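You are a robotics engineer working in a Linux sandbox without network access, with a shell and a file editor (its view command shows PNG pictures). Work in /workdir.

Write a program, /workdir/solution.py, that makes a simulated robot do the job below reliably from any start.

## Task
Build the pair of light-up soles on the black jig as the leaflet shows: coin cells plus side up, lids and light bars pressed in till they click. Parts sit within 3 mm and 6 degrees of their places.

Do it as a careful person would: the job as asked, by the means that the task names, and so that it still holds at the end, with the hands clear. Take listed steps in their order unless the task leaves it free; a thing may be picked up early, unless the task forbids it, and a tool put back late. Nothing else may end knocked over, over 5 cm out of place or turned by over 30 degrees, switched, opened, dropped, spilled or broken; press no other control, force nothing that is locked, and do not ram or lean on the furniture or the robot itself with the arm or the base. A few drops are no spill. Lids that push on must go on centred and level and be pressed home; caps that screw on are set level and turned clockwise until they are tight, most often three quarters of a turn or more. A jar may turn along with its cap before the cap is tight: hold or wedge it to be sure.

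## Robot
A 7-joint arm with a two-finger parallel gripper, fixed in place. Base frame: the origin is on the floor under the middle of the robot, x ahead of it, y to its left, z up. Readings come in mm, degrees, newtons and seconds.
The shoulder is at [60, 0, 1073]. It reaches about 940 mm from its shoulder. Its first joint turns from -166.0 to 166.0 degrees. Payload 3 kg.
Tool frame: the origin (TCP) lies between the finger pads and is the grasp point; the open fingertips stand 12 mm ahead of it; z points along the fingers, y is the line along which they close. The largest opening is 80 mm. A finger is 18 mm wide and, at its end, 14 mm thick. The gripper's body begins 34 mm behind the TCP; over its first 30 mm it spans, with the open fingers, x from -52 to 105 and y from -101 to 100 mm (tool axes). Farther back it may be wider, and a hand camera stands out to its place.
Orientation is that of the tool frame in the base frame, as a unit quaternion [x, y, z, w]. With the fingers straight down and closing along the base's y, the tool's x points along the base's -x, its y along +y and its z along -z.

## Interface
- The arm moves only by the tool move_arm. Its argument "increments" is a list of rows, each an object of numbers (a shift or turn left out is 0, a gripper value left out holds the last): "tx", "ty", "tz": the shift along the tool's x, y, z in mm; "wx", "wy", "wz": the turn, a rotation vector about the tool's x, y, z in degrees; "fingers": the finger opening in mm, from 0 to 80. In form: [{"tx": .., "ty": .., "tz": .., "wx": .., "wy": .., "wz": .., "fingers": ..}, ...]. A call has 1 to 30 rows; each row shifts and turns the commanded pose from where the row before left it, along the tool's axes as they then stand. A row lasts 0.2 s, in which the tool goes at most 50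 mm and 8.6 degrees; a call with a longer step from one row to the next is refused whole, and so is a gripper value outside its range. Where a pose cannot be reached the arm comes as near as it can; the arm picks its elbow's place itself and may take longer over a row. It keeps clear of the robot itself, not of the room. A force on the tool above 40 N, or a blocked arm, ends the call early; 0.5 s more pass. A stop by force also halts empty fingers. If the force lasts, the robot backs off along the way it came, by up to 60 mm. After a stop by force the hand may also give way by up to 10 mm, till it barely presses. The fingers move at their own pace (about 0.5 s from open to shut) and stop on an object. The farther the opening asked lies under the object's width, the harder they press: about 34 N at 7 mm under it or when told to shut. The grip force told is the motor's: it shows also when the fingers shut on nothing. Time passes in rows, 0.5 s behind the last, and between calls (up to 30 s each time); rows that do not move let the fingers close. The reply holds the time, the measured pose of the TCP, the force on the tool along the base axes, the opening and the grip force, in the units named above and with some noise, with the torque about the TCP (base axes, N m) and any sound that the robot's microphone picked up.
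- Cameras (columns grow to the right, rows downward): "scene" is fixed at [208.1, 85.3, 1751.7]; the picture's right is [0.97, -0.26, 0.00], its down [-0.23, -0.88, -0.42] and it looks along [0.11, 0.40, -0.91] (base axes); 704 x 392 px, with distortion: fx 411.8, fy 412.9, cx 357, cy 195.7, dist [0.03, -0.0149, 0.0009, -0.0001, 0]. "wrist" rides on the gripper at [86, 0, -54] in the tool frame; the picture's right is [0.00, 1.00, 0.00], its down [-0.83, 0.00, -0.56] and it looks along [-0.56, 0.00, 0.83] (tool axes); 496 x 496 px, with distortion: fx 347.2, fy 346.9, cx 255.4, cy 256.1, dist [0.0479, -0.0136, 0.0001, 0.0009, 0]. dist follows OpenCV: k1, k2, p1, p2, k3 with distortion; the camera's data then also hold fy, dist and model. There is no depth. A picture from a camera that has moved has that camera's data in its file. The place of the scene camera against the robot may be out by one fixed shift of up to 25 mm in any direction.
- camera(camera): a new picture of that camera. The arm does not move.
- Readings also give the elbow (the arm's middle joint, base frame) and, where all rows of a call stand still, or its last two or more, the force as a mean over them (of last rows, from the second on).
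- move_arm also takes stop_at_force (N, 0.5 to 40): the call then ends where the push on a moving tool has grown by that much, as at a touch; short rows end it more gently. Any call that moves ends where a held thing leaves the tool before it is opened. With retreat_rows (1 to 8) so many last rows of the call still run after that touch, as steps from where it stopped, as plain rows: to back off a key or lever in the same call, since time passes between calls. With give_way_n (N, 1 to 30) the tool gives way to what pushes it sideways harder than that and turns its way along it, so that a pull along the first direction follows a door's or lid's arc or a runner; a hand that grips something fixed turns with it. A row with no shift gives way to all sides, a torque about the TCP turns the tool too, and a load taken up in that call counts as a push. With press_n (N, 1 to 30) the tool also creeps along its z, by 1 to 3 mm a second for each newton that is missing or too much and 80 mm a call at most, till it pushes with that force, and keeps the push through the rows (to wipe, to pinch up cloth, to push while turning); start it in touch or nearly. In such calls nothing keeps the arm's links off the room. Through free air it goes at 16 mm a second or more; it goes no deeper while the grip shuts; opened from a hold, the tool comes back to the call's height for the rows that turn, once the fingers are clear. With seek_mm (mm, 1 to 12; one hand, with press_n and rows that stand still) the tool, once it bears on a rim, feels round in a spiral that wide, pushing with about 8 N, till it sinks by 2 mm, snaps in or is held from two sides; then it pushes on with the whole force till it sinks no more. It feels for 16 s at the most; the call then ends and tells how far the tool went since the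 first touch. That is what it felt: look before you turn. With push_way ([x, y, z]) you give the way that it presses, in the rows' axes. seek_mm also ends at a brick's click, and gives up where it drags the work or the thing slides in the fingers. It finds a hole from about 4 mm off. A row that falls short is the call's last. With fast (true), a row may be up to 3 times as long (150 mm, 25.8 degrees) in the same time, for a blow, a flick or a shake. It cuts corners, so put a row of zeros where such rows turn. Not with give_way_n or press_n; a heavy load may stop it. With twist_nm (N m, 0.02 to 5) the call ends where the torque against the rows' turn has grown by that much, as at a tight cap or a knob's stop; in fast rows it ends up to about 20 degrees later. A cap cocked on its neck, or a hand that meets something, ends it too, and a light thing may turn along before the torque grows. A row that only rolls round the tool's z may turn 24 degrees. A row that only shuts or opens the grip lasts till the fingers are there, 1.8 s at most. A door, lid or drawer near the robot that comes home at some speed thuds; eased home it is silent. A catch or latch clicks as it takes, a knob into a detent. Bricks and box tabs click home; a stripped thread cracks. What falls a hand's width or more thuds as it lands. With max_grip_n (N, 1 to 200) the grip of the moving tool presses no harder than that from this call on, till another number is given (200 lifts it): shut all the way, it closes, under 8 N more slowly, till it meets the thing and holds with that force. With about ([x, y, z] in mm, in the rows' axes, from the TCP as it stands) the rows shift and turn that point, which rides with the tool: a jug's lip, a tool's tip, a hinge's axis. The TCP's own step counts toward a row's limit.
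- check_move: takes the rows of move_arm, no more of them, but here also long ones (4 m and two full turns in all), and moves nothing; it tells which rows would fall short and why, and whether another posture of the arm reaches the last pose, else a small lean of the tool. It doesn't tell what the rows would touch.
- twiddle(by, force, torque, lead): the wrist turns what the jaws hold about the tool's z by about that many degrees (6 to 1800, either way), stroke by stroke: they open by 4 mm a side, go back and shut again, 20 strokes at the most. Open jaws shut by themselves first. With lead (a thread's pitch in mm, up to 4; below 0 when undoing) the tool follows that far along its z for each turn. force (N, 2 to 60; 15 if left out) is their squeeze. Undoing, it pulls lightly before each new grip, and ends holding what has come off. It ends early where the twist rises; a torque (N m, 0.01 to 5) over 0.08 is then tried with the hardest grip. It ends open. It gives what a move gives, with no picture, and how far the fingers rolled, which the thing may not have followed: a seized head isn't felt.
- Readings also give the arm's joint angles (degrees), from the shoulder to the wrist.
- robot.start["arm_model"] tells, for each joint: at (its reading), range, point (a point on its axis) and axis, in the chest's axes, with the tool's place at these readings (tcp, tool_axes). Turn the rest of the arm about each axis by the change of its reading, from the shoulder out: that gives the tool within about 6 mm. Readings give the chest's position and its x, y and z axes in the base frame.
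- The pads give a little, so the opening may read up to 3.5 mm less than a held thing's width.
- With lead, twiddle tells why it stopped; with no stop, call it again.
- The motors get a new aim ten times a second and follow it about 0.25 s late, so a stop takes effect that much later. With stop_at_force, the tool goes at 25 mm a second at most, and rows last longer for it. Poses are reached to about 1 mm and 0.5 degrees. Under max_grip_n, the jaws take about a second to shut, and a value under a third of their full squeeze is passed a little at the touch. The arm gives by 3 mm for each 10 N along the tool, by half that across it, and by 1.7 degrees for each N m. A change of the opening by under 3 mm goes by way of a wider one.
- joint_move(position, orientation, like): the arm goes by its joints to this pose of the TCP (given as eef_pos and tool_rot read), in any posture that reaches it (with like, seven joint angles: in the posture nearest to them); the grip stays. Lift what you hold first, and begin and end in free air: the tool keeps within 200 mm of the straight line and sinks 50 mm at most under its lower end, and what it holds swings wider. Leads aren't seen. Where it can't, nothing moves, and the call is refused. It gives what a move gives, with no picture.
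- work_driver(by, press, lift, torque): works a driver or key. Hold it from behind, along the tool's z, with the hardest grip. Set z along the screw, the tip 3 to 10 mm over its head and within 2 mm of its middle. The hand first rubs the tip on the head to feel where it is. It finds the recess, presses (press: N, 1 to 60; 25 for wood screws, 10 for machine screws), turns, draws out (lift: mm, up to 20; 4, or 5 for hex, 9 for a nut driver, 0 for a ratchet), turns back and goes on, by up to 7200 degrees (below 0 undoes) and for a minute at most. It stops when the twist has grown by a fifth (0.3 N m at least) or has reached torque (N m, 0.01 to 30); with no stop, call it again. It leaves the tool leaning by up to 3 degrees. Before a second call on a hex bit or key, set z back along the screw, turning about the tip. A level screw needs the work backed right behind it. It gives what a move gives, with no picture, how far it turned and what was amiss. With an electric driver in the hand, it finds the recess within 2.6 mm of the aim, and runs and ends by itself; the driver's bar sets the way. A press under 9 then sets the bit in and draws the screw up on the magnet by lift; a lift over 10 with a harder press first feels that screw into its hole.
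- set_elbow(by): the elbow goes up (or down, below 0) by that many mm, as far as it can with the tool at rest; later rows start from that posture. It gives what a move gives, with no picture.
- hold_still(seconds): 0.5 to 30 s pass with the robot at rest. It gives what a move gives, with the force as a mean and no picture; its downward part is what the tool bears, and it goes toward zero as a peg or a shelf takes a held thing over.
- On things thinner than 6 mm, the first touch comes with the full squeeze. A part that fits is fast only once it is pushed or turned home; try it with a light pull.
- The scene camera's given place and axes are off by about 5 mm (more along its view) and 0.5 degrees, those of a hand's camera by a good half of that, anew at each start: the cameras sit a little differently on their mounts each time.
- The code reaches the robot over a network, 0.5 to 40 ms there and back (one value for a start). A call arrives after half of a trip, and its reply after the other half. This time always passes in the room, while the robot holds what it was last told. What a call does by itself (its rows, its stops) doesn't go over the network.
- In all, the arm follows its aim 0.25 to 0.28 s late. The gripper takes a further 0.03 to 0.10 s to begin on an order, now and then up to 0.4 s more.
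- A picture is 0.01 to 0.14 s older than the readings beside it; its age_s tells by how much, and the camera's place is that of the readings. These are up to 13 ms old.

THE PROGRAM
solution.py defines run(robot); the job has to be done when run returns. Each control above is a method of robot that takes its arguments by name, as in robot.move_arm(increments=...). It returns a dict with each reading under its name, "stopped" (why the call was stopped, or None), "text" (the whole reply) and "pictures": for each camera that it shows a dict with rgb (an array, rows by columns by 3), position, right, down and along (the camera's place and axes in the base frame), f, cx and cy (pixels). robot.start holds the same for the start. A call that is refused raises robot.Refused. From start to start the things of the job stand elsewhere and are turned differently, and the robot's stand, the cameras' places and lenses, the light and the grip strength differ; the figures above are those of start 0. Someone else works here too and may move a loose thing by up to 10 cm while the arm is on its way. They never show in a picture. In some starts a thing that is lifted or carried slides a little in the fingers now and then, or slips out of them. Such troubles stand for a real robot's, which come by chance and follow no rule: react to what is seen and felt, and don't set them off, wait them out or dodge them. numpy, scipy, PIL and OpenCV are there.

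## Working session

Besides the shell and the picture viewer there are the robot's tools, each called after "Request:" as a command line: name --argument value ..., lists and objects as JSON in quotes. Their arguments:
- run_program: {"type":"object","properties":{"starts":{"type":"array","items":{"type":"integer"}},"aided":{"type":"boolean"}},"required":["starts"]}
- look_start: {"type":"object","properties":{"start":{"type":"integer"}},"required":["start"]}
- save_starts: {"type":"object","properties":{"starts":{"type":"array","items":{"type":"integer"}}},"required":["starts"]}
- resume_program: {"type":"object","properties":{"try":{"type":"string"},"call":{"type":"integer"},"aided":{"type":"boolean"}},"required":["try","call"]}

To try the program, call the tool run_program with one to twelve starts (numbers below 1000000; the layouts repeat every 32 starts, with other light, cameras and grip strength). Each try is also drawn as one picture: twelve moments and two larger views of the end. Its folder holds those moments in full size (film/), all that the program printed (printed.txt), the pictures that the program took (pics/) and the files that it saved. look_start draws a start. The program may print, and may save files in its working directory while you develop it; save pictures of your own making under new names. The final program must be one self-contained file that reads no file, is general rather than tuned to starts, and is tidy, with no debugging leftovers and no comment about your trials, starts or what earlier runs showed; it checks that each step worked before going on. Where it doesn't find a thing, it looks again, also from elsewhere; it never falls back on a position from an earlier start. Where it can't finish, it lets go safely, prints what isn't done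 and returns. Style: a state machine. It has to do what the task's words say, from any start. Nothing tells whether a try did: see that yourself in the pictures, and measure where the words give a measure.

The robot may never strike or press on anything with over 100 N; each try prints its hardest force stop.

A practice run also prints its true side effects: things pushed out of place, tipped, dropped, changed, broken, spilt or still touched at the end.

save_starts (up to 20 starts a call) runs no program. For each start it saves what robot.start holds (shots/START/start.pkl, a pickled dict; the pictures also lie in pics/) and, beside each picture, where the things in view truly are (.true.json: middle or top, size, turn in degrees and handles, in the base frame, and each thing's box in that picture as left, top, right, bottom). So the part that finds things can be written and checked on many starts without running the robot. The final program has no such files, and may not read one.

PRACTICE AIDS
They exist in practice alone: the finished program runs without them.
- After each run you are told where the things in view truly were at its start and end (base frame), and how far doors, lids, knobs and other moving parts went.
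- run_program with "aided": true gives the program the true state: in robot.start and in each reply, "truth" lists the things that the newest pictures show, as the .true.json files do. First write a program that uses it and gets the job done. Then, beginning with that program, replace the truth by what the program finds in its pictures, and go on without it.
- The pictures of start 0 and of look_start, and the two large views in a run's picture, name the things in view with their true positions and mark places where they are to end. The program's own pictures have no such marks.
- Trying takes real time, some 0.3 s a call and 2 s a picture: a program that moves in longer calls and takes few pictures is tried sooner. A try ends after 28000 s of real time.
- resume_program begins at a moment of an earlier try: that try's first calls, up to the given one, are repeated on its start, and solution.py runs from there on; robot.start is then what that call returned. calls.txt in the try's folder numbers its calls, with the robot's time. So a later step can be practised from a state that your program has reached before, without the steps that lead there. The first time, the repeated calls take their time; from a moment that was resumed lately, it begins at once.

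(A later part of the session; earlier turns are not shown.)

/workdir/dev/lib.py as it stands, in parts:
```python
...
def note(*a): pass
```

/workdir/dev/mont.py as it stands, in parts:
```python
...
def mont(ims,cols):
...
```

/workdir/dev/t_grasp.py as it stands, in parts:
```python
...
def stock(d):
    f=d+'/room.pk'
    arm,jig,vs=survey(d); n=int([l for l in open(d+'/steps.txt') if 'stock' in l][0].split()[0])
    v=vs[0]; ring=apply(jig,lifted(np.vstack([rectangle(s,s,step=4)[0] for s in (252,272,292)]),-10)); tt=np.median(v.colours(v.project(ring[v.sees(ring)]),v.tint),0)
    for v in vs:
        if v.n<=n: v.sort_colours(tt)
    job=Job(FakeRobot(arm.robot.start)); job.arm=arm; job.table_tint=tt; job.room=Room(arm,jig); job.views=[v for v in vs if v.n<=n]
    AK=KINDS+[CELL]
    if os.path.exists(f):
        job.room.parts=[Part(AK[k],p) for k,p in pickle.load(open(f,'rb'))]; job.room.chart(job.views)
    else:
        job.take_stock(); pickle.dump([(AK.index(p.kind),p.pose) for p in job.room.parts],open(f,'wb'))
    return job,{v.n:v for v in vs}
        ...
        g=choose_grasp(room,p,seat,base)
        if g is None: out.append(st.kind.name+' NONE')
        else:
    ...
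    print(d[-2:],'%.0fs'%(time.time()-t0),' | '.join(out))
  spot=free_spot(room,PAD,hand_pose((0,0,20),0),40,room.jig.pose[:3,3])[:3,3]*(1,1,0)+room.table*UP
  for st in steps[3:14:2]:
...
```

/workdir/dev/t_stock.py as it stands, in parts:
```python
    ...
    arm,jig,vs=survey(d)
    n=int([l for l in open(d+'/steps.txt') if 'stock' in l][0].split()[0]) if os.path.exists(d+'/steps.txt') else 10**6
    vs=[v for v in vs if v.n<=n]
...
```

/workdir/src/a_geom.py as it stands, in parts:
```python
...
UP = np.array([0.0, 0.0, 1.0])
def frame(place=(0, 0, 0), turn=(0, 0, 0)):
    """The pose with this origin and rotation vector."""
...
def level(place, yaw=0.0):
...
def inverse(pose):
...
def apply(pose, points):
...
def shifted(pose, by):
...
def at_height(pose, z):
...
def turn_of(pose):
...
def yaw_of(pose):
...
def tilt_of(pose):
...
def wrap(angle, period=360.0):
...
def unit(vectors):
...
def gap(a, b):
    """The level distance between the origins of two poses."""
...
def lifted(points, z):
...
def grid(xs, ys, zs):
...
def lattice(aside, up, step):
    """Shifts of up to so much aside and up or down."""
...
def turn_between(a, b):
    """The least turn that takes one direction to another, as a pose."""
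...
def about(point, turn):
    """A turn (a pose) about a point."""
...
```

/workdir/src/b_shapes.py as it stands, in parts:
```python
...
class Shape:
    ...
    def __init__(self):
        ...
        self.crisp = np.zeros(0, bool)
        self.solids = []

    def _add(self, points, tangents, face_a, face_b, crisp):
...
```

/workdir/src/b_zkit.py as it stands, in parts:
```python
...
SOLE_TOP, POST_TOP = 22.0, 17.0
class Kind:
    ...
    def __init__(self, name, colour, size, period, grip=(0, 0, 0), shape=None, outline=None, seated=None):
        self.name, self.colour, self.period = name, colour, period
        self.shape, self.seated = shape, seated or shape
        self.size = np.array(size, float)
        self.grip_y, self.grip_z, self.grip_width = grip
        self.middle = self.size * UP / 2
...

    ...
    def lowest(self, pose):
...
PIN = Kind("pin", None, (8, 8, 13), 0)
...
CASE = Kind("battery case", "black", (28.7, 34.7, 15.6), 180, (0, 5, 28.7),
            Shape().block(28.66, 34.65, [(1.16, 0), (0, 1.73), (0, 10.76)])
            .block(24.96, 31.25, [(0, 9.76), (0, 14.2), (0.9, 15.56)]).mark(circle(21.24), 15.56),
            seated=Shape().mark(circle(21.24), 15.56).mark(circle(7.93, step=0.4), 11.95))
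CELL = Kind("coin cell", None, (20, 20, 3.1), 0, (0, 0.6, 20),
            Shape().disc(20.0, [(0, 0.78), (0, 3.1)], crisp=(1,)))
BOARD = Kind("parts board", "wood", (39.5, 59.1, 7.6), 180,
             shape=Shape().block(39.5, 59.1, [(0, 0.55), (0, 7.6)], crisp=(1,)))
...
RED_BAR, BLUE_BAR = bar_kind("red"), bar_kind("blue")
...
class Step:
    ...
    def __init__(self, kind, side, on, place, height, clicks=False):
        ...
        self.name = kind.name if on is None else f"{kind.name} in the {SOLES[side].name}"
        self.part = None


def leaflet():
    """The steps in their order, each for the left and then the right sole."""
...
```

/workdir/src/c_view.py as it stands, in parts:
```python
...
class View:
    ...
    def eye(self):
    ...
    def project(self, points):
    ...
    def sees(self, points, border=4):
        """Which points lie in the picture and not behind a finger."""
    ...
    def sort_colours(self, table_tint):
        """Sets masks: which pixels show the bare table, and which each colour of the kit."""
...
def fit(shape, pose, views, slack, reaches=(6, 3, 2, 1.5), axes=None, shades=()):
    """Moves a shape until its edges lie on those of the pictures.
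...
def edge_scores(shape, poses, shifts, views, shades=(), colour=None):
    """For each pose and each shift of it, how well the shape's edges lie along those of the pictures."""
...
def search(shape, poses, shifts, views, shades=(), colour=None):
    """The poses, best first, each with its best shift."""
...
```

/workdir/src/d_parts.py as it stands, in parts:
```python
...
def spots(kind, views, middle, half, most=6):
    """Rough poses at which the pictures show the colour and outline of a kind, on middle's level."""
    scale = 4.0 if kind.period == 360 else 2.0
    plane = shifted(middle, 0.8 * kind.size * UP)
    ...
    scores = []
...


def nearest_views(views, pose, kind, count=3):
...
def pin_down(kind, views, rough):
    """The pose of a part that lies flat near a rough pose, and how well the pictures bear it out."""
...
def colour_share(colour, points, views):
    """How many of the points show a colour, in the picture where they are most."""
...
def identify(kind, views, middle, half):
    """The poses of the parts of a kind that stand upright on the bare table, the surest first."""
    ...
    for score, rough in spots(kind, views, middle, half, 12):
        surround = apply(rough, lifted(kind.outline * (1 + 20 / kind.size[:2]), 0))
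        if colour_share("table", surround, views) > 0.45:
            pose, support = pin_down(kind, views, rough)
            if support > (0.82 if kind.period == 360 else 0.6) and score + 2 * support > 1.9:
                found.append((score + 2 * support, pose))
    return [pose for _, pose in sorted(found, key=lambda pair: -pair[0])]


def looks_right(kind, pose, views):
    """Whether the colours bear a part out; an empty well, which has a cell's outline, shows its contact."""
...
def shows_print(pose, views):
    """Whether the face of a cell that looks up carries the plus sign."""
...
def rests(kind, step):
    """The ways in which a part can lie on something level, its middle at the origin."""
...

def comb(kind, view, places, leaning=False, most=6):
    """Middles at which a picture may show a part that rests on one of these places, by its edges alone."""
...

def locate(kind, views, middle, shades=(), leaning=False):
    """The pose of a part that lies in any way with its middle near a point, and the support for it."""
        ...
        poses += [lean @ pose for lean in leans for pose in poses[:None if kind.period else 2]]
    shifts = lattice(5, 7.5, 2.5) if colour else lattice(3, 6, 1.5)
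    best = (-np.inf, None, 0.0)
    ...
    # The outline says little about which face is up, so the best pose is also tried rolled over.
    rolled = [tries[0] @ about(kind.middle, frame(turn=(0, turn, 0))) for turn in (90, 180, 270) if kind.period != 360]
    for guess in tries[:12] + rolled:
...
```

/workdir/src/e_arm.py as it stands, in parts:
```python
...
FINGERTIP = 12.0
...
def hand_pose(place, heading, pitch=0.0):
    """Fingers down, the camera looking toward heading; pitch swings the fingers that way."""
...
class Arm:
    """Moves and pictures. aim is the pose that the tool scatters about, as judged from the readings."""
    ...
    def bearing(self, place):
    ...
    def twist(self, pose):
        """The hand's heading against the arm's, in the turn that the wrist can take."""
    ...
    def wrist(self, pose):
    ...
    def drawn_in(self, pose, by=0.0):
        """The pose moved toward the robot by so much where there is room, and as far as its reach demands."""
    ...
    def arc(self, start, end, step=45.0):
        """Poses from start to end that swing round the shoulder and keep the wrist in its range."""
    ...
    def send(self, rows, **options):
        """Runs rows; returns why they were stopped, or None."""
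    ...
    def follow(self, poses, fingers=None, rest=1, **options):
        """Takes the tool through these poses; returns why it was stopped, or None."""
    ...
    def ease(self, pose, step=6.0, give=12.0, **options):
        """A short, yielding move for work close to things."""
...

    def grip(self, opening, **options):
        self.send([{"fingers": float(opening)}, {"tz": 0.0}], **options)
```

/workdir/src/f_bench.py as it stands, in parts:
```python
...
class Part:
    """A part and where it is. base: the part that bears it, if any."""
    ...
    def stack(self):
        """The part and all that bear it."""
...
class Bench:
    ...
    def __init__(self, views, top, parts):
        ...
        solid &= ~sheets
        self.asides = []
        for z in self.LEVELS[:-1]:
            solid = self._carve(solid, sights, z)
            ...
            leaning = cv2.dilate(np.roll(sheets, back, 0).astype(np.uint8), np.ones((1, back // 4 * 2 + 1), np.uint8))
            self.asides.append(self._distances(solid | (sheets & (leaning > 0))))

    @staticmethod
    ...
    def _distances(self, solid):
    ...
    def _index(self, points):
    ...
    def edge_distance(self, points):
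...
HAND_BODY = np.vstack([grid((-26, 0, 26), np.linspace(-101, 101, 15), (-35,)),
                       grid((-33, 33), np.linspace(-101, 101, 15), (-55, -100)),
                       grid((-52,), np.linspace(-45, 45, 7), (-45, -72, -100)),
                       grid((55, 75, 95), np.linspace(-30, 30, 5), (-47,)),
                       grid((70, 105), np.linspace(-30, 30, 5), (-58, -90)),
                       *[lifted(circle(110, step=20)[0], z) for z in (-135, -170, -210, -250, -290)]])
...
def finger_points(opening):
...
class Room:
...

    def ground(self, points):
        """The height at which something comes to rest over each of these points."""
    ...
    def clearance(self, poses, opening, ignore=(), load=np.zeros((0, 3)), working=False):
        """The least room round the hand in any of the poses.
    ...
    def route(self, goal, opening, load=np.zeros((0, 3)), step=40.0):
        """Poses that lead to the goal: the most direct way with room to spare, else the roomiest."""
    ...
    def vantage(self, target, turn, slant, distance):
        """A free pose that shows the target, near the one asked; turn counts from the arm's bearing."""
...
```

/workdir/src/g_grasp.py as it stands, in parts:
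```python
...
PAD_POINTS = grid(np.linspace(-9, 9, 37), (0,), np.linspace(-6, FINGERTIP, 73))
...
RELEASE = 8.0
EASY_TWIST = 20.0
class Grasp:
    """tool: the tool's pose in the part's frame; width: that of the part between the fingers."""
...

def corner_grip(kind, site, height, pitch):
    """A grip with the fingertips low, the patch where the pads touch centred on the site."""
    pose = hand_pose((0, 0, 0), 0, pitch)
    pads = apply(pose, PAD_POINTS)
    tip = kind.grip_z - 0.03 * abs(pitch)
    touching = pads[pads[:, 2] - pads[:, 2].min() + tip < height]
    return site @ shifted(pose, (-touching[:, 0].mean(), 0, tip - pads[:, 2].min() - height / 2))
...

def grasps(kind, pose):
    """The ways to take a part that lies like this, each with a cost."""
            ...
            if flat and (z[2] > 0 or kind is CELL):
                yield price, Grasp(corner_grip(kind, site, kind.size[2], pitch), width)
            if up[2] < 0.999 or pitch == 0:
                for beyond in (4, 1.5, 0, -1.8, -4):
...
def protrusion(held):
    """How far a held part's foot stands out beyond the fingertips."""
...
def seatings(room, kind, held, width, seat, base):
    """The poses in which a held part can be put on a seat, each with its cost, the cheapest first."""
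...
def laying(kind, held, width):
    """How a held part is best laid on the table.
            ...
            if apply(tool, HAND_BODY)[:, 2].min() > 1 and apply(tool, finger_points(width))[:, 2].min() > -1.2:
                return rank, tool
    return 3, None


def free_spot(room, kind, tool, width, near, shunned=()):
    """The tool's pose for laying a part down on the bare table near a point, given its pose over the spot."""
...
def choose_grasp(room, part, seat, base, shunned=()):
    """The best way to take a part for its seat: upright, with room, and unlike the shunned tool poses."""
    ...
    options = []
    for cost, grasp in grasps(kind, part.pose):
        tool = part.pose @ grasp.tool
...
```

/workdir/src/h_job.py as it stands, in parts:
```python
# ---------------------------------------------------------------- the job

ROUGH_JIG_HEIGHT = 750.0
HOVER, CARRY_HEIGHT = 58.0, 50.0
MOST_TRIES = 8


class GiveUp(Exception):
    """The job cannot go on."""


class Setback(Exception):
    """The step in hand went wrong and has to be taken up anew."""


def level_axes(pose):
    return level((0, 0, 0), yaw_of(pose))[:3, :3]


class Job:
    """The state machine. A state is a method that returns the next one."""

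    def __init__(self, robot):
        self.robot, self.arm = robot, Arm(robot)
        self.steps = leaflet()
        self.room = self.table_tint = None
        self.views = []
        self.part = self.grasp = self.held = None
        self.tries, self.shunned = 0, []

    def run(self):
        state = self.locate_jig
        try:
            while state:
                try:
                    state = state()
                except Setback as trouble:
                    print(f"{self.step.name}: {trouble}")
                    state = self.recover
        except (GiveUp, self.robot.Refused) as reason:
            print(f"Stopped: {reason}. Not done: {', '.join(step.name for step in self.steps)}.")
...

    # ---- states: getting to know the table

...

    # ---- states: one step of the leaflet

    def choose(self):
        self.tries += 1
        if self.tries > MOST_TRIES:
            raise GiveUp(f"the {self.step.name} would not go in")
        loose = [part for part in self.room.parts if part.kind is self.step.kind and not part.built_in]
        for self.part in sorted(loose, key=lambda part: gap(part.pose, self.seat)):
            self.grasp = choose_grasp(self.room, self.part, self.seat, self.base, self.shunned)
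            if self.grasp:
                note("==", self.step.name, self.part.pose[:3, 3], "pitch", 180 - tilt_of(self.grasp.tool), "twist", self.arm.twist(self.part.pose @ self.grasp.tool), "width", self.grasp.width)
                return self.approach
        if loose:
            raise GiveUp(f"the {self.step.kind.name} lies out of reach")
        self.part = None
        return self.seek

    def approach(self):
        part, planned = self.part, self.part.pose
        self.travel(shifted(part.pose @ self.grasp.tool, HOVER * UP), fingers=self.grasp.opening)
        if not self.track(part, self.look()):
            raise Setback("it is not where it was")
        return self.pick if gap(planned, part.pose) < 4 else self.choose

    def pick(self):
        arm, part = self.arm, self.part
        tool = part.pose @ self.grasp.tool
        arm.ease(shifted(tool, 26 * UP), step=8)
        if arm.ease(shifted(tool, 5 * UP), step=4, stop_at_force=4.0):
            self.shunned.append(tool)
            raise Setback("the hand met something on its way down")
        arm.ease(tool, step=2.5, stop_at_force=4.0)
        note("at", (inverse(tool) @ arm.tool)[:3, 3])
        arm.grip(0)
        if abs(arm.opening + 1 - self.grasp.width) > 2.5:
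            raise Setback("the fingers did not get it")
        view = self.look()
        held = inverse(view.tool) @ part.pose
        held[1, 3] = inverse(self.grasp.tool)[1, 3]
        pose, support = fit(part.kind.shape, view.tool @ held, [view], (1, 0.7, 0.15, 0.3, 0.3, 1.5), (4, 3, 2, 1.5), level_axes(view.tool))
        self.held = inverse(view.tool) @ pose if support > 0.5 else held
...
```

```bash
cd /workdir && python - <<'EOF'
def sub(p,a,b):
    s=open(p).read(); assert s.count(a)==1,(p,a,s.count(a)); open(p,'w').write(s.replace(a,b))
sub('src/d_parts.py','''        surround = apply(rough, lifted(kind.outline * (1 + 20 / kind.size[:2]), 0))
        if colour_share("table", surround, views) > 0.45:
            pose, support = pin_down(kind, views, rough)
            if support > (0.82 if kind.period == 360 else 0.6) and score + 2 * support > 1.9:
                found.append((score + 2 * support, pose))
''','''        bare = colour_share("table", apply(rough, lifted(kind.outline * (1 + 20 / kind.size[:2]), 0)), views)
        if bare > 0.45:
            pose, support = pin_down(kind, views, rough)
            merit = score + 2 * support + bare / 2
            if merit > 2.2 and (support > 0.82 or not kind.is_sole):
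                found.append((merit, pose))
''')
s=open('src/d_parts.py').read()
s=s.replace('kind.period == 360','kind.is_sole').replace('if kind.period != 360','if not kind.is_sole')
s=s.replace("shifts = lattice(5, 7.5, 2.5) if colour else lattice(3, 6, 1.5)","shifts = lattice(10 if kind.is_sole else 5, 7.5, 2.5) if colour else lattice(3, 6, 1.5)")
s+='''def settle(kind, pose, views, ground):
    """A located part's pose, made flat on the ground where it nearly is, and a cell's turned as its print shows."""
    if kind is CELL and (pose[2, 2] > 0) != shows_print(pose, views):
        pose = pose @ about(kind.middle, frame(turn=(0, 180, 0)))
    up = pose[2, :3]
    face = np.sign(up) * (abs(up) == abs(up).max())
    flat = pose @ about(kind.middle, turn_between(face, up))
    drop = kind.lowest(flat) - ground
    if face @ up < 0.99 or abs(drop) > 2:
        return pose
    return fit(kind.shape, shifted(flat, -drop * UP), views, (2, 2, 0.01, 0.01, 0.01, 4), (3, 2, 1.5))[0]


'''
open('src/d_parts.py','w').write(s)
sub('src/b_zkit.py',"        self.shape, self.seated = shape, seated or shape\n","        self.shape, self.seated, self.is_sole = shape, seated or shape, outline is not None\n")
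sub('src/f_bench.py','''        self.asides = []
''','''        self.solids = []
''')
sub('src/f_bench.py','''            self.asides.append(self._distances(solid | (sheets & (leaning > 0))))
''','''            self.solids.append(solid | (sheets & (leaning > 0)))
        self.asides = [self._distances(solid) for solid in self.solids]

    def clear(self, part):
        """Takes a part that has since been recognised out of the map."""
        elsewhere = np.linalg.norm((self.cells - part.middle)[..., :2], axis=2) > part.kind.radius + 8
        self.solids = [solid & elsewhere for solid in self.solids]
        self.asides = [self._distances(solid) for solid in self.solids]
''')
sub('src/f_bench.py','''    def ground(self, points):''','''    def relocate(self, part, pose):
        """Gives a part a new pose; what it bears goes along."""
        change = pose @ inverse(part.pose)
        for other in self.parts:
            if part in other.stack:
                other.pose = change @ other.pose

    def ground(self, points):''')
sub('src/g_grasp.py','''def corner_grip(kind, site, height, pitch):
    """A grip with the fingertips low, the patch where the pads touch centred on the site."""
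    pose = hand_pose((0, 0, 0), 0, pitch)
    pads = apply(pose, PAD_POINTS)
    tip = kind.grip_z - 0.03 * abs(pitch)
''','''def corner_grip(site, height, tip, pitch):
    """A grip with the fingertips so far over a part's foot, the patch where the pads touch centred on the site."""
    pose = hand_pose((0, 0, 0), 0, pitch)
    pads = apply(pose, PAD_POINTS)
''')
sub('src/g_grasp.py','''                yield price, Grasp(corner_grip(kind, site, kind.size[2], pitch), width)
''','''                tip = max(kind.grip_z - 0.03 * abs(pitch), 0.5 - room_below)
                yield price, Grasp(corner_grip(site, kind.size[2], tip, pitch), width)
''')
sub('src/g_grasp.py','def grasps(kind, pose):','def grasps(kind, pose, room_below):')
sub('src/g_grasp.py','in grasps(kind, part.pose):','in grasps(kind, part.pose, 5 * (kind is CELL and room.board_under(part) is not None)):')
sub('src/f_bench.py','''    def ground(self, points):''','''    def board_under(self, cell):
        return next((part for part in self.parts if part.kind is BOARD and gap(part.pose, cell.pose) < 6), None)

    def ground(self, points):''')
sub('src/e_arm.py','''    def grip(self, opening, **options):
        self.send([{"fingers": float(opening)}, {"tz": 0.0}], **options)
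''','''    def home_in(self, pose, **options):
        """Eases to a pose until the tool stands right over it."""
        for _ in range(4):
            stopped = self.ease(pose, **options)
            if stopped or gap(self.tool, pose) < 0.4:
                break
        return stopped

    def grip(self, *openings):
        self.send([{"fingers": float(np.clip(opening, 0, 80))} for opening in openings] + [{"tz": 0.0}])
''')

s=open('src/h_job.py').read()
know=s[s.index('    # ---- states: getting to know the table'):s.index('    # ---- states: one step of the leaflet')]
open('src/h_job.py','w').write('''# ---------------------------------------------------------------- the job

ROUGH_JIG_HEIGHT = 750.0
HOVER, CARRY_HEIGHT = 58.0, 50.0
MOST_STATES = 120


class GiveUp(Exception):
    """The job cannot go on."""


class Setback(Exception):
    """The step in hand went wrong and has to be taken up anew."""


def level_axes(pose):
    return level((0, 0, 0), yaw_of(pose))[:3, :3]


class Job:
    """The state machine. A state is a method that returns the next one.

    part: the part being worked on; held: its pose in the tool's frame while it is in the fingers.
    clues: places where it may be if it is lost; shunned: grasps of it that have failed.
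    """

    def __init__(self, robot):
        self.robot, self.arm = robot, Arm(robot)
        self.plan = leaflet()
        self.steps = list(self.plan)
        self.room = self.table_tint = None
        self.views = []
        self.part = self.grasp = self.held = self.turn = None
        self.clues, self.shunned = [], []

    def run(self):
        state = self.locate_jig
        try:
            while state:
                if self.steps:
                    self.step.effort += 1
                    if self.step.effort > MOST_STATES:
                        raise GiveUp(f"the {self.step.name} would not go in")
                try:
                    state = state()
                except Setback as trouble:
                    print(f"{self.step.name}: {trouble}")
                    note("!!", trouble)
                    state = self.recover
        except (GiveUp, self.robot.Refused) as reason:
            self.withdraw()
            print(f"Stopped: {reason}. Not done: {', '.join(step.name for step in self.steps) or 'the last check'}.")

    # ---- the step in hand

    @property
    def step(self):
        return self.steps[0]

    @property
    def base(self):
        return self.step.on.part if self.step.on else self.room.jig

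    @property
    def seat(self):
        return self.base.pose @ self.step.offset

    @property
    def seated_tool(self):
        """The tool's pose with the held part on its seat."""
        return self.seat @ self.turn @ inverse(self.held)

    # ---- moving and looking

    def travel(self, goal, fingers=None):
        arm = self.arm
        if self.room is None or self.room.bench is None:
            poses = arm.arc(arm.aim, goal)
        elif self.held is None:
            poses = self.room.route(goal, max(arm.opening, fingers or 0))
        else:
            poses = self.room.route(goal, arm.opening, apply(self.held, self.part.kind.hull[::3]), 25)
        path = [arm.aim] + poses
        stopped = arm.follow(poses, fingers)
        self.check_hold(path)
        if stopped:
            raise (Setback if self.room and self.room.parts and self.steps else GiveUp)(stopped)

    def rise(self, height):
        """Brings the fingertips, or the foot of what they hold, up to a height over the table."""
        arm = self.arm
        low = arm.aim[2, 3] - FINGERTIP if self.held is None else self.part.kind.lowest(arm.aim @ self.held)
        if low < self.room.table + height - 1:
            arm.ease(shifted(arm.aim, (self.room.table + height - low) * UP), step=10)

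    def check_hold(self, path=()):
        """Raises a setback if the part has left the fingers, which shows a few rows late on a path."""
        if self.held is not None and abs(self.arm.opening + 1 - self.grasp.width) > min(3.5, 0.6 * self.grasp.width):
            tool = self.arm.tool
            if path:
                tool = path[max(0, np.argmin([np.linalg.norm(pose - tool) for pose in path]) - 2)]
            self.clues.insert(0, apply(tool @ self.held, self.part.kind.middle))
            if self.arm.opening < 1.5:
                self.held = None
            raise Setback("it slipped from the fingers" if self.held is None else "it turned in the fingers")

    def release(self):
        """Opens the fingers by stages, so that they do not flick the part."""
        self.part.pose, self.held = self.arm.tool @ self.held, None
        self.clues.insert(0, self.part.middle)
        self.arm.grip(*(self.arm.opening + np.array([-3.5, 0, 3.5, RELEASE + 0.8])))

    def look(self):
        view = self.arm.look()
        if self.table_tint is not None:
            view.sort_colours(self.table_tint)
        return view

    def look_at(self, target, *ways):
        """Pictures of a place, one for each (turn, slant, distance) that can be had."""
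        views = []
        for way in ways:
            pose = self.room.vantage(target, *way)
            if pose is not None:
                self.travel(pose, fingers=80)
                views.append(self.look())
        return views

    def track(self, part, views):
        """Brings a resting part's pose up to date; returns whether the pictures show it there."""
        kind = part.kind
        shades = [other.box for other in self.room.parts
                  if part in other.stack[1:] or (other in part.stack[1:] and other.kind.is_sole and kind is not CASE)]
        if self.held is not None:
            shades.append((views[0].tool @ self.held, self.part.kind.low - 1, self.part.kind.high + 1))
        shape = kind.seated if part.base else kind.shape
        slack = (1.5, 1.5, 0.02, 0.02, 0.02, 3 if shape is kind.shape and kind.period else 0.01)
        guesses = [part.pose] + search(shape, [part.pose], lattice(3, 0, 0.75), views, shades)
        pose, support = max((fit(shape, guess, views, slack, (3, 2, 1.5), shades=shades) for guess in guesses),
                            key=lambda result: result[1])
        note("track", kind.name, support, (inverse(part.pose) @ pose)[:2, 3], yaw_of(inverse(part.pose) @ pose))
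        if support > 0.55:
            self.room.relocate(part, pose)
        return support > 0.55

    def has_slid(self, view):
        """Brings the held part's pose up to date; returns whether it has moved in the fingers."""
        shape, pose, axes = self.part.kind.shape, view.tool @ self.held, level_axes(view.tool)
        still = fit(shape, pose, [view], (0.05, 0.05, 0.05, 0.2, 0.2, 0.2), (2, 1.5), axes)[1]
        pivot = apply(view.tool, (0, 0, FINGERTIP - 3))
        swung = [about(pivot, frame(turn=angle * view.tool[:3, 1])) @ pose for angle in range(-44, 45, 4)]
        guesses = search(shape, swung, grid((0,), (0,), np.arange(-11, 1.1, 0.5)), [view])[:3]
        moved, support = max((fit(shape, guess, [view], (0.05, 0.05, 2, 0.2, 4, 0.2), (3, 2, 1.5), axes)
                              for guess in [pose] + guesses), key=lambda result: result[1])
        note("in hand", still, support, (apply(moved, self.part.kind.middle) - apply(pose, self.part.kind.middle)) @ axes, turn_of(moved @ inverse(pose)) @ axes)
        if support < max(0.55, still + 0.12):
            return False
        note("!! slid")
        self.held = inverse(view.tool) @ moved
        return True

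'''+know+'''    # ---- states: one step of the leaflet

    def choose(self):
        loose = [part for part in self.room.parts if part.kind is self.step.kind and not part.built_in]
        for part in sorted(loose, key=lambda part: (part is not self.part, gap(part.pose, self.seat))):
            grasp = choose_grasp(self.room, part, self.seat, self.base, self.shunned)
            if grasp:
                self.part, self.grasp, self.clues = part, grasp, [part.middle]
                note("==", self.step.name, self.part.pose[:3, 3], "pitch", 180 - tilt_of(part.pose @ grasp.tool), "twist", self.arm.twist(self.part.pose @ self.grasp.tool), "width", self.grasp.width)
                return self.approach
            if part is self.part:
                break
        if loose:
            raise GiveUp(f"the fingers cannot get at the {self.step.kind.name}")
        return self.seek

    def approach(self):
        part, planned = self.part, self.part.pose
        self.travel(self.arm.drawn_in(shifted(planned @ self.grasp.tool, HOVER * UP)), fingers=self.grasp.opening)
        if not self.track(part, [self.look()]):
            raise Setback("it is not where it was")
        moved = gap(planned, part.pose) > 4 or abs(yaw_of(part.pose @ inverse(planned))) > 6
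        return self.choose if moved else self.pick

    def pick(self):
        arm, part = self.arm, self.part
        tool = part.pose @ self.grasp.tool
        self.shunned.append(tool)
        arm.ease(shifted(tool, 26 * UP), step=8)
        if arm.home_in(shifted(tool, 5 * UP), step=4, stop_at_force=4.0):
            raise Setback("the hand met something on its way down")
        arm.ease(tool, step=2.5, stop_at_force=4.0)
        if arm.tool[2, 3] - tool[2, 3] > 0.1 * part.kind.size[2]:
            arm.ease(shifted(tool, -0.2 * UP), stop_at_force=4.0)
        note("at", (inverse(tool) @ arm.tool)[:3, 3])
        arm.grip(0)
        if abs(arm.opening + 1 - self.grasp.width) > min(2.5, 0.5 * self.grasp.width):
            arm.grip(self.grasp.opening)
            raise Setback("the fingers did not get it")

        # The fingers have centred and squared the part; the picture shows where it now stands.
        view, planned = self.look(), inverse(self.grasp.tool)
        self.held = shifted(planned, (apply(inverse(view.tool), part.middle) - apply(planned, part.kind.middle)) * (1, 0, 1))
        slack = (1, 0.7, 0.03, 0.3, 0.3, 1.5) if part.kind.is_sole else (1, 0.03, 0.03, 0.1, 0.1, 0.3)
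        pose, support = fit(part.kind.shape, view.tool @ self.held, [view], slack, (4, 3, 2, 1.5), level_axes(view.tool))
        if support > 0.5:
            self.held = inverse(view.tool) @ pose
        note("gripped", arm.opening, support, self.held[:3, 3] - planned[:3, 3])
        self.room.parts.remove(part)
        part.base = None
        self.rise(max(CARRY_HEIGHT, part.kind.lowest(part.pose) - self.room.table + 15))
        self.check_hold()
        self.shunned.pop()
        return self.carry

    def carry(self):
        ways = seatings(self.room, self.part.kind, self.held, self.grasp.width, self.seat, self.base)
        if not ways:
            return self.set_down
        self.turn = inverse(self.seat) @ ways[0][1]
        self.travel(at_height(ways[0][1], self.room.table + CARRY_HEIGHT) @ inverse(self.held))
        view = self.look()
        if self.has_slid(view):
            return self.carry
        sole = next((part for part in self.base.stack if part.kind.is_sole), None)
        if sole and unit(view.eye - self.seat[:3, 3])[2] > 0.5:
            self.track(sole, [view])
        return self.insert

    def insert(self):
        arm, part, depth = self.arm, self.part, self.step.depth
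        tool = self.seated_tool
        arm.ease(shifted(tool, (depth + 6) * UP))
        arm.home_in(shifted(tool, (depth + 2.5) * UP))
        self.check_hold()
        if self.has_slid(self.look()):
            return self.carry
        note("over", (inverse(tool) @ arm.tool)[:3, 3])
        # The fingertips land on the rim of a deep pocket, and the part drops the rest of the way.
        entered = tool[2, 3] + max(depth - protrusion(self.held), 0) + 1.3
        arm.heard = ""
        arm.ease(shifted(tool, -2 * UP), step=1, give=2.0, stop_at_force=5.0)
        self.check_hold()
        note("down", (inverse(self.seat) @ arm.tool @ self.held)[:3, 3], "limit", entered - tool[2, 3], arm.force, arm.heard)
        if arm.tool[2, 3] > entered:
            arm.follow([arm.aim] * 2, rest=0, press_n=9.0, seek_mm=3.5, push_way=(-UP @ tool[:3, :3]).tolist())
            self.check_hold()
            note("!! felt", (inverse(self.seat) @ arm.tool @ self.held)[:3, 3])
            if arm.tool[2, 3] > entered:
                self.rise(CARRY_HEIGHT)
                return self.set_down
        self.release()
        arm.ease(shifted(arm.aim, 25 * UP), step=10)
        self.room.parts.append(part)
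        return self.check

    def pressing_pose(self):
        """The tool's pose with the shut fingers on the seated part."""
        kind = self.step.kind
        top = (0, kind.grip_y, max(kind.size[2], self.step.depth) + FINGERTIP)
        return min((self.seat @ hand_pose(top, heading) for heading in (90, 270)),
                   key=lambda pose: abs(self.arm.twist(pose) - EASY_TWIST))

    def check(self):
        part, step = self.part, self.step
        part.pose, part.base = self.seat, self.base
        self.travel(shifted(self.pressing_pose(), 45 * UP), fingers=0)
        view = self.look()
        if not self.track(part, [view]) or (part.kind is CELL and not looks_right(CELL, part.pose, [view])):
            raise Setback("it does not lie in its place")
        step.placings += 1
        if part.kind.is_sole and gap(part.pose, self.seat) > (1.4 if step.placings < 3 else 2.4):
            return self.choose
        if gap(part.pose, self.seat) > 2.5:
            raise Setback("it lies beside its place")
        return self.press

    def press(self):
        arm, part, step, tool = self.arm, self.part, self.step, self.pressing_pose()
        arm.ease(shifted(tool, 10 * UP), step=10)
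        arm.ease(shifted(tool, -3 * UP), step=1.5, stop_at_force=3.0)
        still = [np.eye(4)] * 4
        rub = [level((x, y, 0), yaw) for x, y, yaw in ((0, 0, 3), (0, 0, -3), (1, 0, 0), (-1, 0, 0), (0, 1, 0), (0, -1, 0), (0, 0, 0))]
        for force, moves in ((12, still), (28, still), (12, rub), (28, still)) if step.clicks else ((5, still), (5, rub), (12, still)):
            arm.follow([arm.aim @ move for move in moves], rest=0, press_n=float(force))
            proud = arm.tool[2, 3] - tool[2, 3]
            note("pressed", force, proud, arm.heard)
            if proud > 4 or (proud < 0.7 and (arm.heard or force > 20 or not step.clicks)):
                break
        arm.ease(shifted(tool, 25 * UP), step=10)
        if abs(proud) > 0.7:
            step.jammed = True
            raise Setback("it does not go home")
        if part.kind is not CASE and not part.kind.is_sole:
            part.pose = self.seat
        part.built_in, step.part = True, part
        self.steps.pop(0)
        self.part, self.clues, self.shunned = None, [], []
        return self.choose if self.steps else self.inspect

    def inspect(self):
        """A last look at all that shows of the work; what is out of place is done again."""
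        views = self.look_at(self.room.jig.middle + SOLE_TOP * UP, (40, 20, 250), (0, 8, 260))
        for step in self.plan:
            part, base = step.part, step.on.part if step.on else self.room.jig
            if step.kind not in (CASE, CELL) and not (self.track(part, views) and gap(part.pose, base.pose @ step.offset) < 2.7):
                self.steps.append(step)
            note("final", step.name, (inverse(base.pose @ step.offset) @ part.pose)[:2, 3])
        if self.steps:
            raise GiveUp("the last look shows parts out of place")
        print("Both soles are built.")

    # ---- states: when something has gone amiss

    def set_down(self):
        """Lays the held part on a free spot of the table, to be taken anew."""
        arm, room, kind = self.arm, self.room, self.part.kind
        self.check_hold()
        tool = free_spot(room, kind, laying(kind, self.held, arm.opening)[1], arm.opening, arm.aim[:3, 3])
        if tool is None:
            raise GiveUp(f"there is no room to lay the {kind.name} down")
        note("!! set down", tool[:3, 3], 180 - tilt_of(tool))
        self.travel(shifted(tool, 40 * UP))
        self.lay_down()
        self.clues = self.clues[:1]
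        return self.choose if self.examine(self.part.middle) else self.seek

    def lay_down(self):
        """Lowers what is held till it touches, and lets go."""
        arm = self.arm
        arm.ease(at_height(arm.aim, self.room.table), step=2, stop_at_force=3.0)
        self.release()
        self.rise(CARRY_HEIGHT)

    def recover(self):
        room, part = self.room, self.part
        self.rise(CARRY_HEIGHT)
        if self.held is not None:
            self.grasp.width = self.arm.opening + 1
            return self.set_down
        if part in room.parts:
            gone = (part, room.board_under(part) if part.kind is CELL else None)
            room.parts = [other for other in room.parts if other not in gone]
        return self.seek

    def seek(self):
        """Looks for a part that is not among the known ones: at the clues first, then all over the table."""
        room = self.room
        clues = self.clues or [room.jig.middle]
        others = [place for place in apply(room.jig.pose, grid(range(-440, 441, 220), (-190, 0, 190), (0,)))
                  if room.bench.edge_distance(place + 60 * unit(room.jig.middle - place)) > 0]
        searched = []
        for place in clues + sorted(others, key=lambda place: np.linalg.norm(place - clues[0])):
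            place = np.array([*place[:2], room.table])
            if all(np.linalg.norm(place - other) > 70 for other in searched):
                searched.append(place)
                views = self.look_at(place, (-45, 26, 280), (0, 6, 290), (50, 26, 280))
                if views and any(self.examine(middle) for middle in self.sightings(views, place, 170)):
                    return self.check if self.lies_in_seat() else self.choose
        raise GiveUp(f"no {self.step.kind.name} is to be found")

    def sightings(self, views, place, half):
        """The middles at which pictures of a place may show the missing part, the likeliest first."""
        room, kind = self.room, self.step.kind
        table = level((*place[:2], room.table))
        if kind is CELL:
            room.parts += [Part(BOARD, pose) for pose in identify(BOARD, views, table, half)
                           if room.board_under(Part(CELL, pose)) is None]
        rated = [(score, apply(pose, kind.middle)) for z in (0, 10, 21, 32) if kind.colour
                 for score, pose in spots(kind, views, shifted(table, z * UP), half)]
        if kind in (CELL, CASE):
            # Their colours do not set them off from the jig.
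            places = apply(table, lattice(half, 0, 1.5 if kind is CELL else 2.5))
            places[:, 2] = room.ground(places)
            places = places[(places[:, 2] > room.table) | (kind is CELL)]
            for middle in comb(kind, views, places) if len(places) else ():
                pose, support = locate(kind, views, middle)
                if support > 0.55:
                    rated.append((support - 0.2, apply(pose, kind.middle)))
        known = [part for part in room.parts if part.kind.colour == kind.colour]
        tried = []
        for score, middle in sorted(rated, key=lambda pair: -pair[0]):
            if (all(part.distance(middle) > 3 for part in known) and all(np.linalg.norm(middle - other) > 25 for other in tried)
                    and room.bench.distance(np.array([*middle[:2], room.table + 30])) > 0
                    and room.bench.edge_distance(middle) > 0 and len(tried) < 4):
                tried.append(middle)
                note("sighting", score, apply(inverse(room.jig.pose), middle))
                yield middle

    def examine(self, middle):
        """Takes a close look at a place; if the missing part is there, it becomes the one being worked on."""
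        room, kind = self.room, self.step.kind
        distance = 150 + 1.2 * kind.radius
        views = self.look_at(middle, (55, 35, distance), (0, 10, distance + 20), (-55, 35, distance))
        shades = [part.box for part in room.parts if np.linalg.norm(part.middle - middle) < part.kind.radius + 60]
        middle = next(self.sightings(views, middle, kind.radius + 30), middle) if views else middle
        pose, support = locate(kind, views, middle, shades)
        if support < 0.8:
            pose, support = locate(kind, views, middle, shades, leaning=True)
        note("examined", support, *([apply(inverse(room.jig.pose) @ pose, kind.middle), tilt_of(pose)] if support else []))
        if support < 0.6:
            return False
        self.part = Part(kind, settle(kind, pose, views, room.ground(apply(pose, kind.middle))))
        note("found", apply(inverse(room.jig.pose), self.part.middle), tilt_of(self.part.pose))
        room.parts = [part for part in room.parts if part.kind is not kind or part.built_in
                      or np.linalg.norm(part.middle - self.part.middle) > 6] + [self.part]
        if room.bench.distance(self.part.middle) < 2:
            room.bench.clear(self.part)
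        return True

    def lies_in_seat(self):
        """Whether a part that was found needs no more than pressing."""
        miss, period = inverse(self.seat) @ self.part.pose, self.part.kind.period
        jammed, self.step.jammed = self.step.jammed, False
        return (not jammed and np.hypot(*miss[:2, 3]) < 2 and miss[2, 3] < self.step.depth - 0.5 and tilt_of(miss) < 12
                and (not period or abs(wrap(yaw_of(miss), period)) < 5))

    def withdraw(self):
        """Ends the work early: lays down what is held and lifts the hand clear."""
        if self.held is not None:
            self.lay_down()
        if self.room:
            self.rise(2 * CARRY_HEIGHT)


def run(robot):
    Job(robot).run()
''')
sub('src/b_zkit.py','''        self.part = None
''','''        self.depth = on.kind.size[2] - height if on else PIN.size[2]
        self.part = None
        self.effort, self.placings, self.jammed = 0, 0, False
''')
s=open('src/d_parts.py').read()
old=s[s.index('def comb('):s.index('def locate(')]
s=s.replace(old,'''def comb(kind, views, places, most=6):
    """Middles at which pictures may show a part that rests on one of these places, by its edges alone."""
    poses = rests(kind, 15)[:1 if kind is CELL else None]
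    scores, looks = np.zeros((len(poses), len(places))), np.full(len(places), 0.5)
    for view in views:
        seen = view.sees(places, 12)
        if seen.any():
            origin = places[seen][np.linalg.norm(view.project(places[seen]) - view.middle, axis=1).argmin()]
            resting = [shifted(pose, origin - kind.lowest(pose) * UP) for pose in poses]
            scores[:, seen] += edge_scores(kind.shape, resting, places[seen] - origin, [view])
            looks += seen
    scores /= looks
    found = []
    for _ in range(most):
        pose, place = np.unravel_index(scores.argmax(), scores.shape)
        found.append(places[place] - kind.lowest(poses[pose]) * UP)
        scores[:, np.linalg.norm((places - places[place])[:, :2], axis=1) < 12] = 0
    return found


''')
open('src/d_parts.py','w').write(s)
sub('src/g_grasp.py','''                return rank, tool
    return 3, None
''','''                return rank, tool
    return 3, hand_pose((0, 0, max(FINGERTIP, -kind.lowest(hand_pose((0, 0, 0), 0) @ held))), 0)
''')
EOF
./build.sh && rm -f runs/014_start*/room.pk && python dev/t_grasp.py runs/014_start{0,34,39,44}
```

```text
t0 2s lid p16 tw157 c8 | bar p8 tw66 c34 | pad p28 tw52 c5 | pad p24 tw-63 c5
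34 1s cell p24 tw31 c14 | lid p4 tw25 c9 long
39 1s cell p28 tw38 c14 | bar p16 tw71 c6 relay long
44 1s cell p0 tw67 c6 | cell p4 tw-66 c9 | bar p4 tw94 c9 | red light bar NONE | pad p20 tw-79 c13
battery case (0, 90, 0) 1s p32 w35 a123 -> rank0 p52 tilt6; p0 w29 a194 seat
battery case (0, 180, 0) 2s p44 w29 a218 -> rank1 p40 tilt96; p32 w29 a148 seat
battery case (0, 35, 0) 1s p12 w35 a227 seat
battery case (35, 0, 0) 0s p0 w29 a200 seat
coin cell (0, 90, 0) 4s p0 w20 a22 -> rank1 p0 tilt90; p0 w20 a22 -> rank1 p0 tilt90; p0 w20 a22 -> rank1 p0 tilt90; p0 w20 a22 -> rank1 p0 tilt90;
coin cell (0, 180, 0) 6s p52 w20 a7 -> rank1 p32 tilt96; p0 w20 a22 -> rank1 p0 tilt90; p0 w20 a22 -> rank1 p0 tilt90; p0 w20 a22 -> rank1 p0 tilt90;
coin cell (0, 35, 0) 1s p16 w20 a21 seat
coin cell (35, 0, 0) 1s p15 w20 a12 seat
battery lid (0, 90, 0) 1s p32 w35 a73 -> rank0 p52 tilt6; p0 w29 a106 seat
battery lid (0, 180, 0) 2s p44 w29 a58 -> rank1 p40 tilt96; p34 w29 a84 seat
battery lid (0, 35, 0) 0s p0 w35 a91 seat
battery lid (35, 0, 0) 0s p0 w29 a91 seat
red light bar (0, 90, 0) 3s p0 w13 a153 -> rank1 p0 tilt90; p0 w13 a153 -> rank1 p0 tilt90; p0 w13 a153 -> rank1 p0 tilt90; p0 w13 a153 -> rank1 p0 tilt90;
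red light bar (0, 180, 0) 3s p34 w44 a36 -> rank1 p50 tilt96; p0 w44 a103 -> rank1 p0 tilt90; p0 w44 a103 -> rank1 p0 tilt90; p0 w44 a103 -> rank1 p0 tilt90;
red light bar (0, 35, 0) 1s p0 w44 a15 seat
red light bar (35, 0, 0) 0s p0 w9 a174 seat
blue light bar (0, 90, 0) 3s p0 w13 a153 -> rank1 p0 tilt90; p0 w13 a153 -> rank1 p0 tilt90; p0 w13 a153 -> rank1 p0 tilt90; p0 w13 a153 -> rank1 p0 tilt90;
blue light bar (0, 180, 0) 3s p34 w44 a36 -> rank1 p50 tilt96; p0 w44 a103 -> rank1 p0 tilt90; p0 w44 a103 -> rank1 p0 tilt90; p0 w44 a103 -> rank1 p0 tilt90;
blue light bar (0, 35, 0) 1s p0 w44 a15 seat
blue light bar (35, 0, 0) 0s p0 w9 a174 seat
forefoot pad (0, 90, 0) 2s p50 w38 a52 seat
forefoot pad (0, 180, 0) 8s p24 w38 a66 -> rank1 p60 tilt96; p32 w38 a51 -> rank0 p52 tilt6; p0 w38 a71 seat
forefoot pad (0, 35, 0) 1s p0 w38 a68 seat
forefoot pad (35, 0, 0) 1s p0 w38 a68 seat
```

```bash
cd /workdir && python - <<'EOF'
def sub(p,a,b):
    s=open(p).read(); assert s.count(a)==1,(p,a,s.count(a)); open(p,'w').write(s.replace(a,b))
sub('dev/t_grasp.py',"if 'stock' in l][0].split()[0])","if 'stock' in l][0].split()[0]) if os.path.exists(d+'/steps.txt') else 10**6")
sub('dev/t_grasp.py',"  spot=free_spot(","  if not os.environ.get('RELAY'): sys.exit()\n  spot=free_spot(")
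sub('dev/t_grasp.py',"out.append(st.kind.name+' NONE')","out.append(st.kind.name+' NONE %s'%p.pose[:2,3])")
EOF
cat > dev/ed.py <<'EOF'
def sub(p,a,b,n=1):
    p='/workdir/'+p; s=open(p).read(); assert s.count(a)==n,(p,a,s.count(a)); open(p,'w').write(s.replace(a,b))
def between(p,a,b,new):
    p='/workdir/'+p; s=open(p).read(); i=s.index(a); j=s.index(b,i) if b else len(s); open(p,'w').write(s[:i]+new+s[j:])
EOF
(python dev/t_grasp.py runs/012_start3* > /tmp/a.txt 2>&1 & python dev/t_grasp.py runs/012_start[45]* > /tmp/b.txt 2>&1; wait); cat /tmp/a.txt /tmp/b.txt
```

```text
33 1s sole p8 tw147 c23 | case p0 tw87 c6 long | cell p8 tw14 c20 | cell p8 tw26 c42 | pad p12 tw52 c9
34 1s cell p28 tw37 c30 | lid p4 tw25 c9 long
35 1s cell p4 tw38 c27 | pad p4 tw48 c9
36 1s case p0 tw-5 c7 | lid p16 tw69 c6 long | bar p0 tw51 c6 | pad p4 tw56 c9 | pad p12 tw38 c23
37 1s cell p4 tw4 c25 | bar p16 tw32 c9 relay long | bar p12 tw176 c3
39 1s cell p24 tw30 c9 | bar p20 tw72 c6 relay long
40 1s bar p4 tw-9 c13
43 2s cell p16 tw59 c9 | bar p34 tw20 c3
44 2s cell p4 tw65 c5 | cell p4 tw-58 c6 | bar p20 tw94 c9 | red light bar NONE [859.04 252.98] | pad p20 tw-73 c8
45 1s cell p8 tw35 c11 | bar p16 tw-50 c14
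51 1s bar p4 tw-15 c5 | pad p4 tw49 c9 | pad p32 tw193 c5
55 1s cell p24 tw8 c23 | cell p4 tw18 c23 | pad p12 tw53 c9
```

```bash
cd /workdir && cat > /tmp/t1.py <<'EOF'
import sys; sys.path.insert(0,'dev')
from t_grasp import *
job,V=stock('runs/014_start44'); room,arm=job.room,job.arm
p=[p for p in room.parts if p.kind is RED_BAR and p.pose[0,3]>800][0]
print(yaw_of(p.pose),arm.bearing(p.middle),arm.shoulder,arm.span)
rows=[]
for cost,g in grasps(p.kind,p.pose,0):
    t=p.pose@g.tool; sp=arm.span-np.linalg.norm(arm.wrist(t)-arm.shoulder)
    if sp>-3: print(f'w{g.width:.0f} p{180-tilt_of(t):.0f} tw{arm.twist(t):.0f} spare{sp:.0f} c{room.clearance([t],g.opening,[p],working=True):.1f} body{room.distance(apply(t,HAND_BODY)).min():.0f} tips{room.distance(apply(t,finger_points(g.opening)),[p]).min():.0f}',end=' | ')
ims=[]
for v in nearest_views(job.views,p.pose,p.kind,3):
    c=v.project(p.middle); ims.append(cv2.resize(cv2.getRectSubPix(v.rgb.astype(np.uint8),(200,200),(float(c[0]),float(c[1])))[...,::-1],None,fx=2,fy=2))
h=sum(s.astype(float) for s in room.bench.solids); r,c=room.bench._index(p.middle); im=cv2.applyColorMap((h*22).astype(np.uint8),cv2.COLORMAP_JET)
for q in apply(p.pose,p.kind.hull): a,b=room.bench._index(q); im[a,b]=255
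ims.append(cv2.resize(im[r-40:r+40,c-40:c+40][::-1],None,fx=5,fy=5,interpolation=0))
cv2.imwrite('pics/a.png',mont(ims,4))
EOF
python /tmp/t1.py
```

```text
89.5991746413492 17.555605703780007 [  60.     0.  1073.1] 719.3441223915017
w9 p52 tw162 spare51 c-8.4 body-5 tips32 | w9 p48 tw162 spare51 c-12.2 body-9 tips33 | w9 p44 tw162 spare49 c-9.5 body-6 tips33 | w9 p40 tw162 spare47 c-4.5 body-1 tips34 | w9 p36 tw162 spare43 c-3.0 body0 tips35 | w9 p32 tw162 spare38 c-3.0 body0 tips35 | w9 p28 tw162 spare33 c-3.0 body0 tips35 | w9 p24 tw162 spare25 c-3.0 body0 tips35 | w9 p20 tw162 spare17 c-3.0 body0 tips35 | w9 p16 tw162 spare8 c-3.0 body0 tips36 | w9 p12 tw162 spare-2 c-3.0 body0 tips35 | w9 p12 tw-18 spare-2 c-3.0 body0 tips35 | w9 p16 tw-18 spare8 c-3.0 body0 tips36 | w9 p20 tw-18 spare17 c-3.0 body0 tips35 | w9 p24 tw-18 spare25 c-3.0 body0 tips35 | w9 p28 tw-18 spare33 c-8.4 body-5 tips35 | w9 p32 tw-18 spare38 c-12.3 body-9 tips35 | w9 p34 tw-18 spare41 c-12.1 body-9 tips35 | 
```

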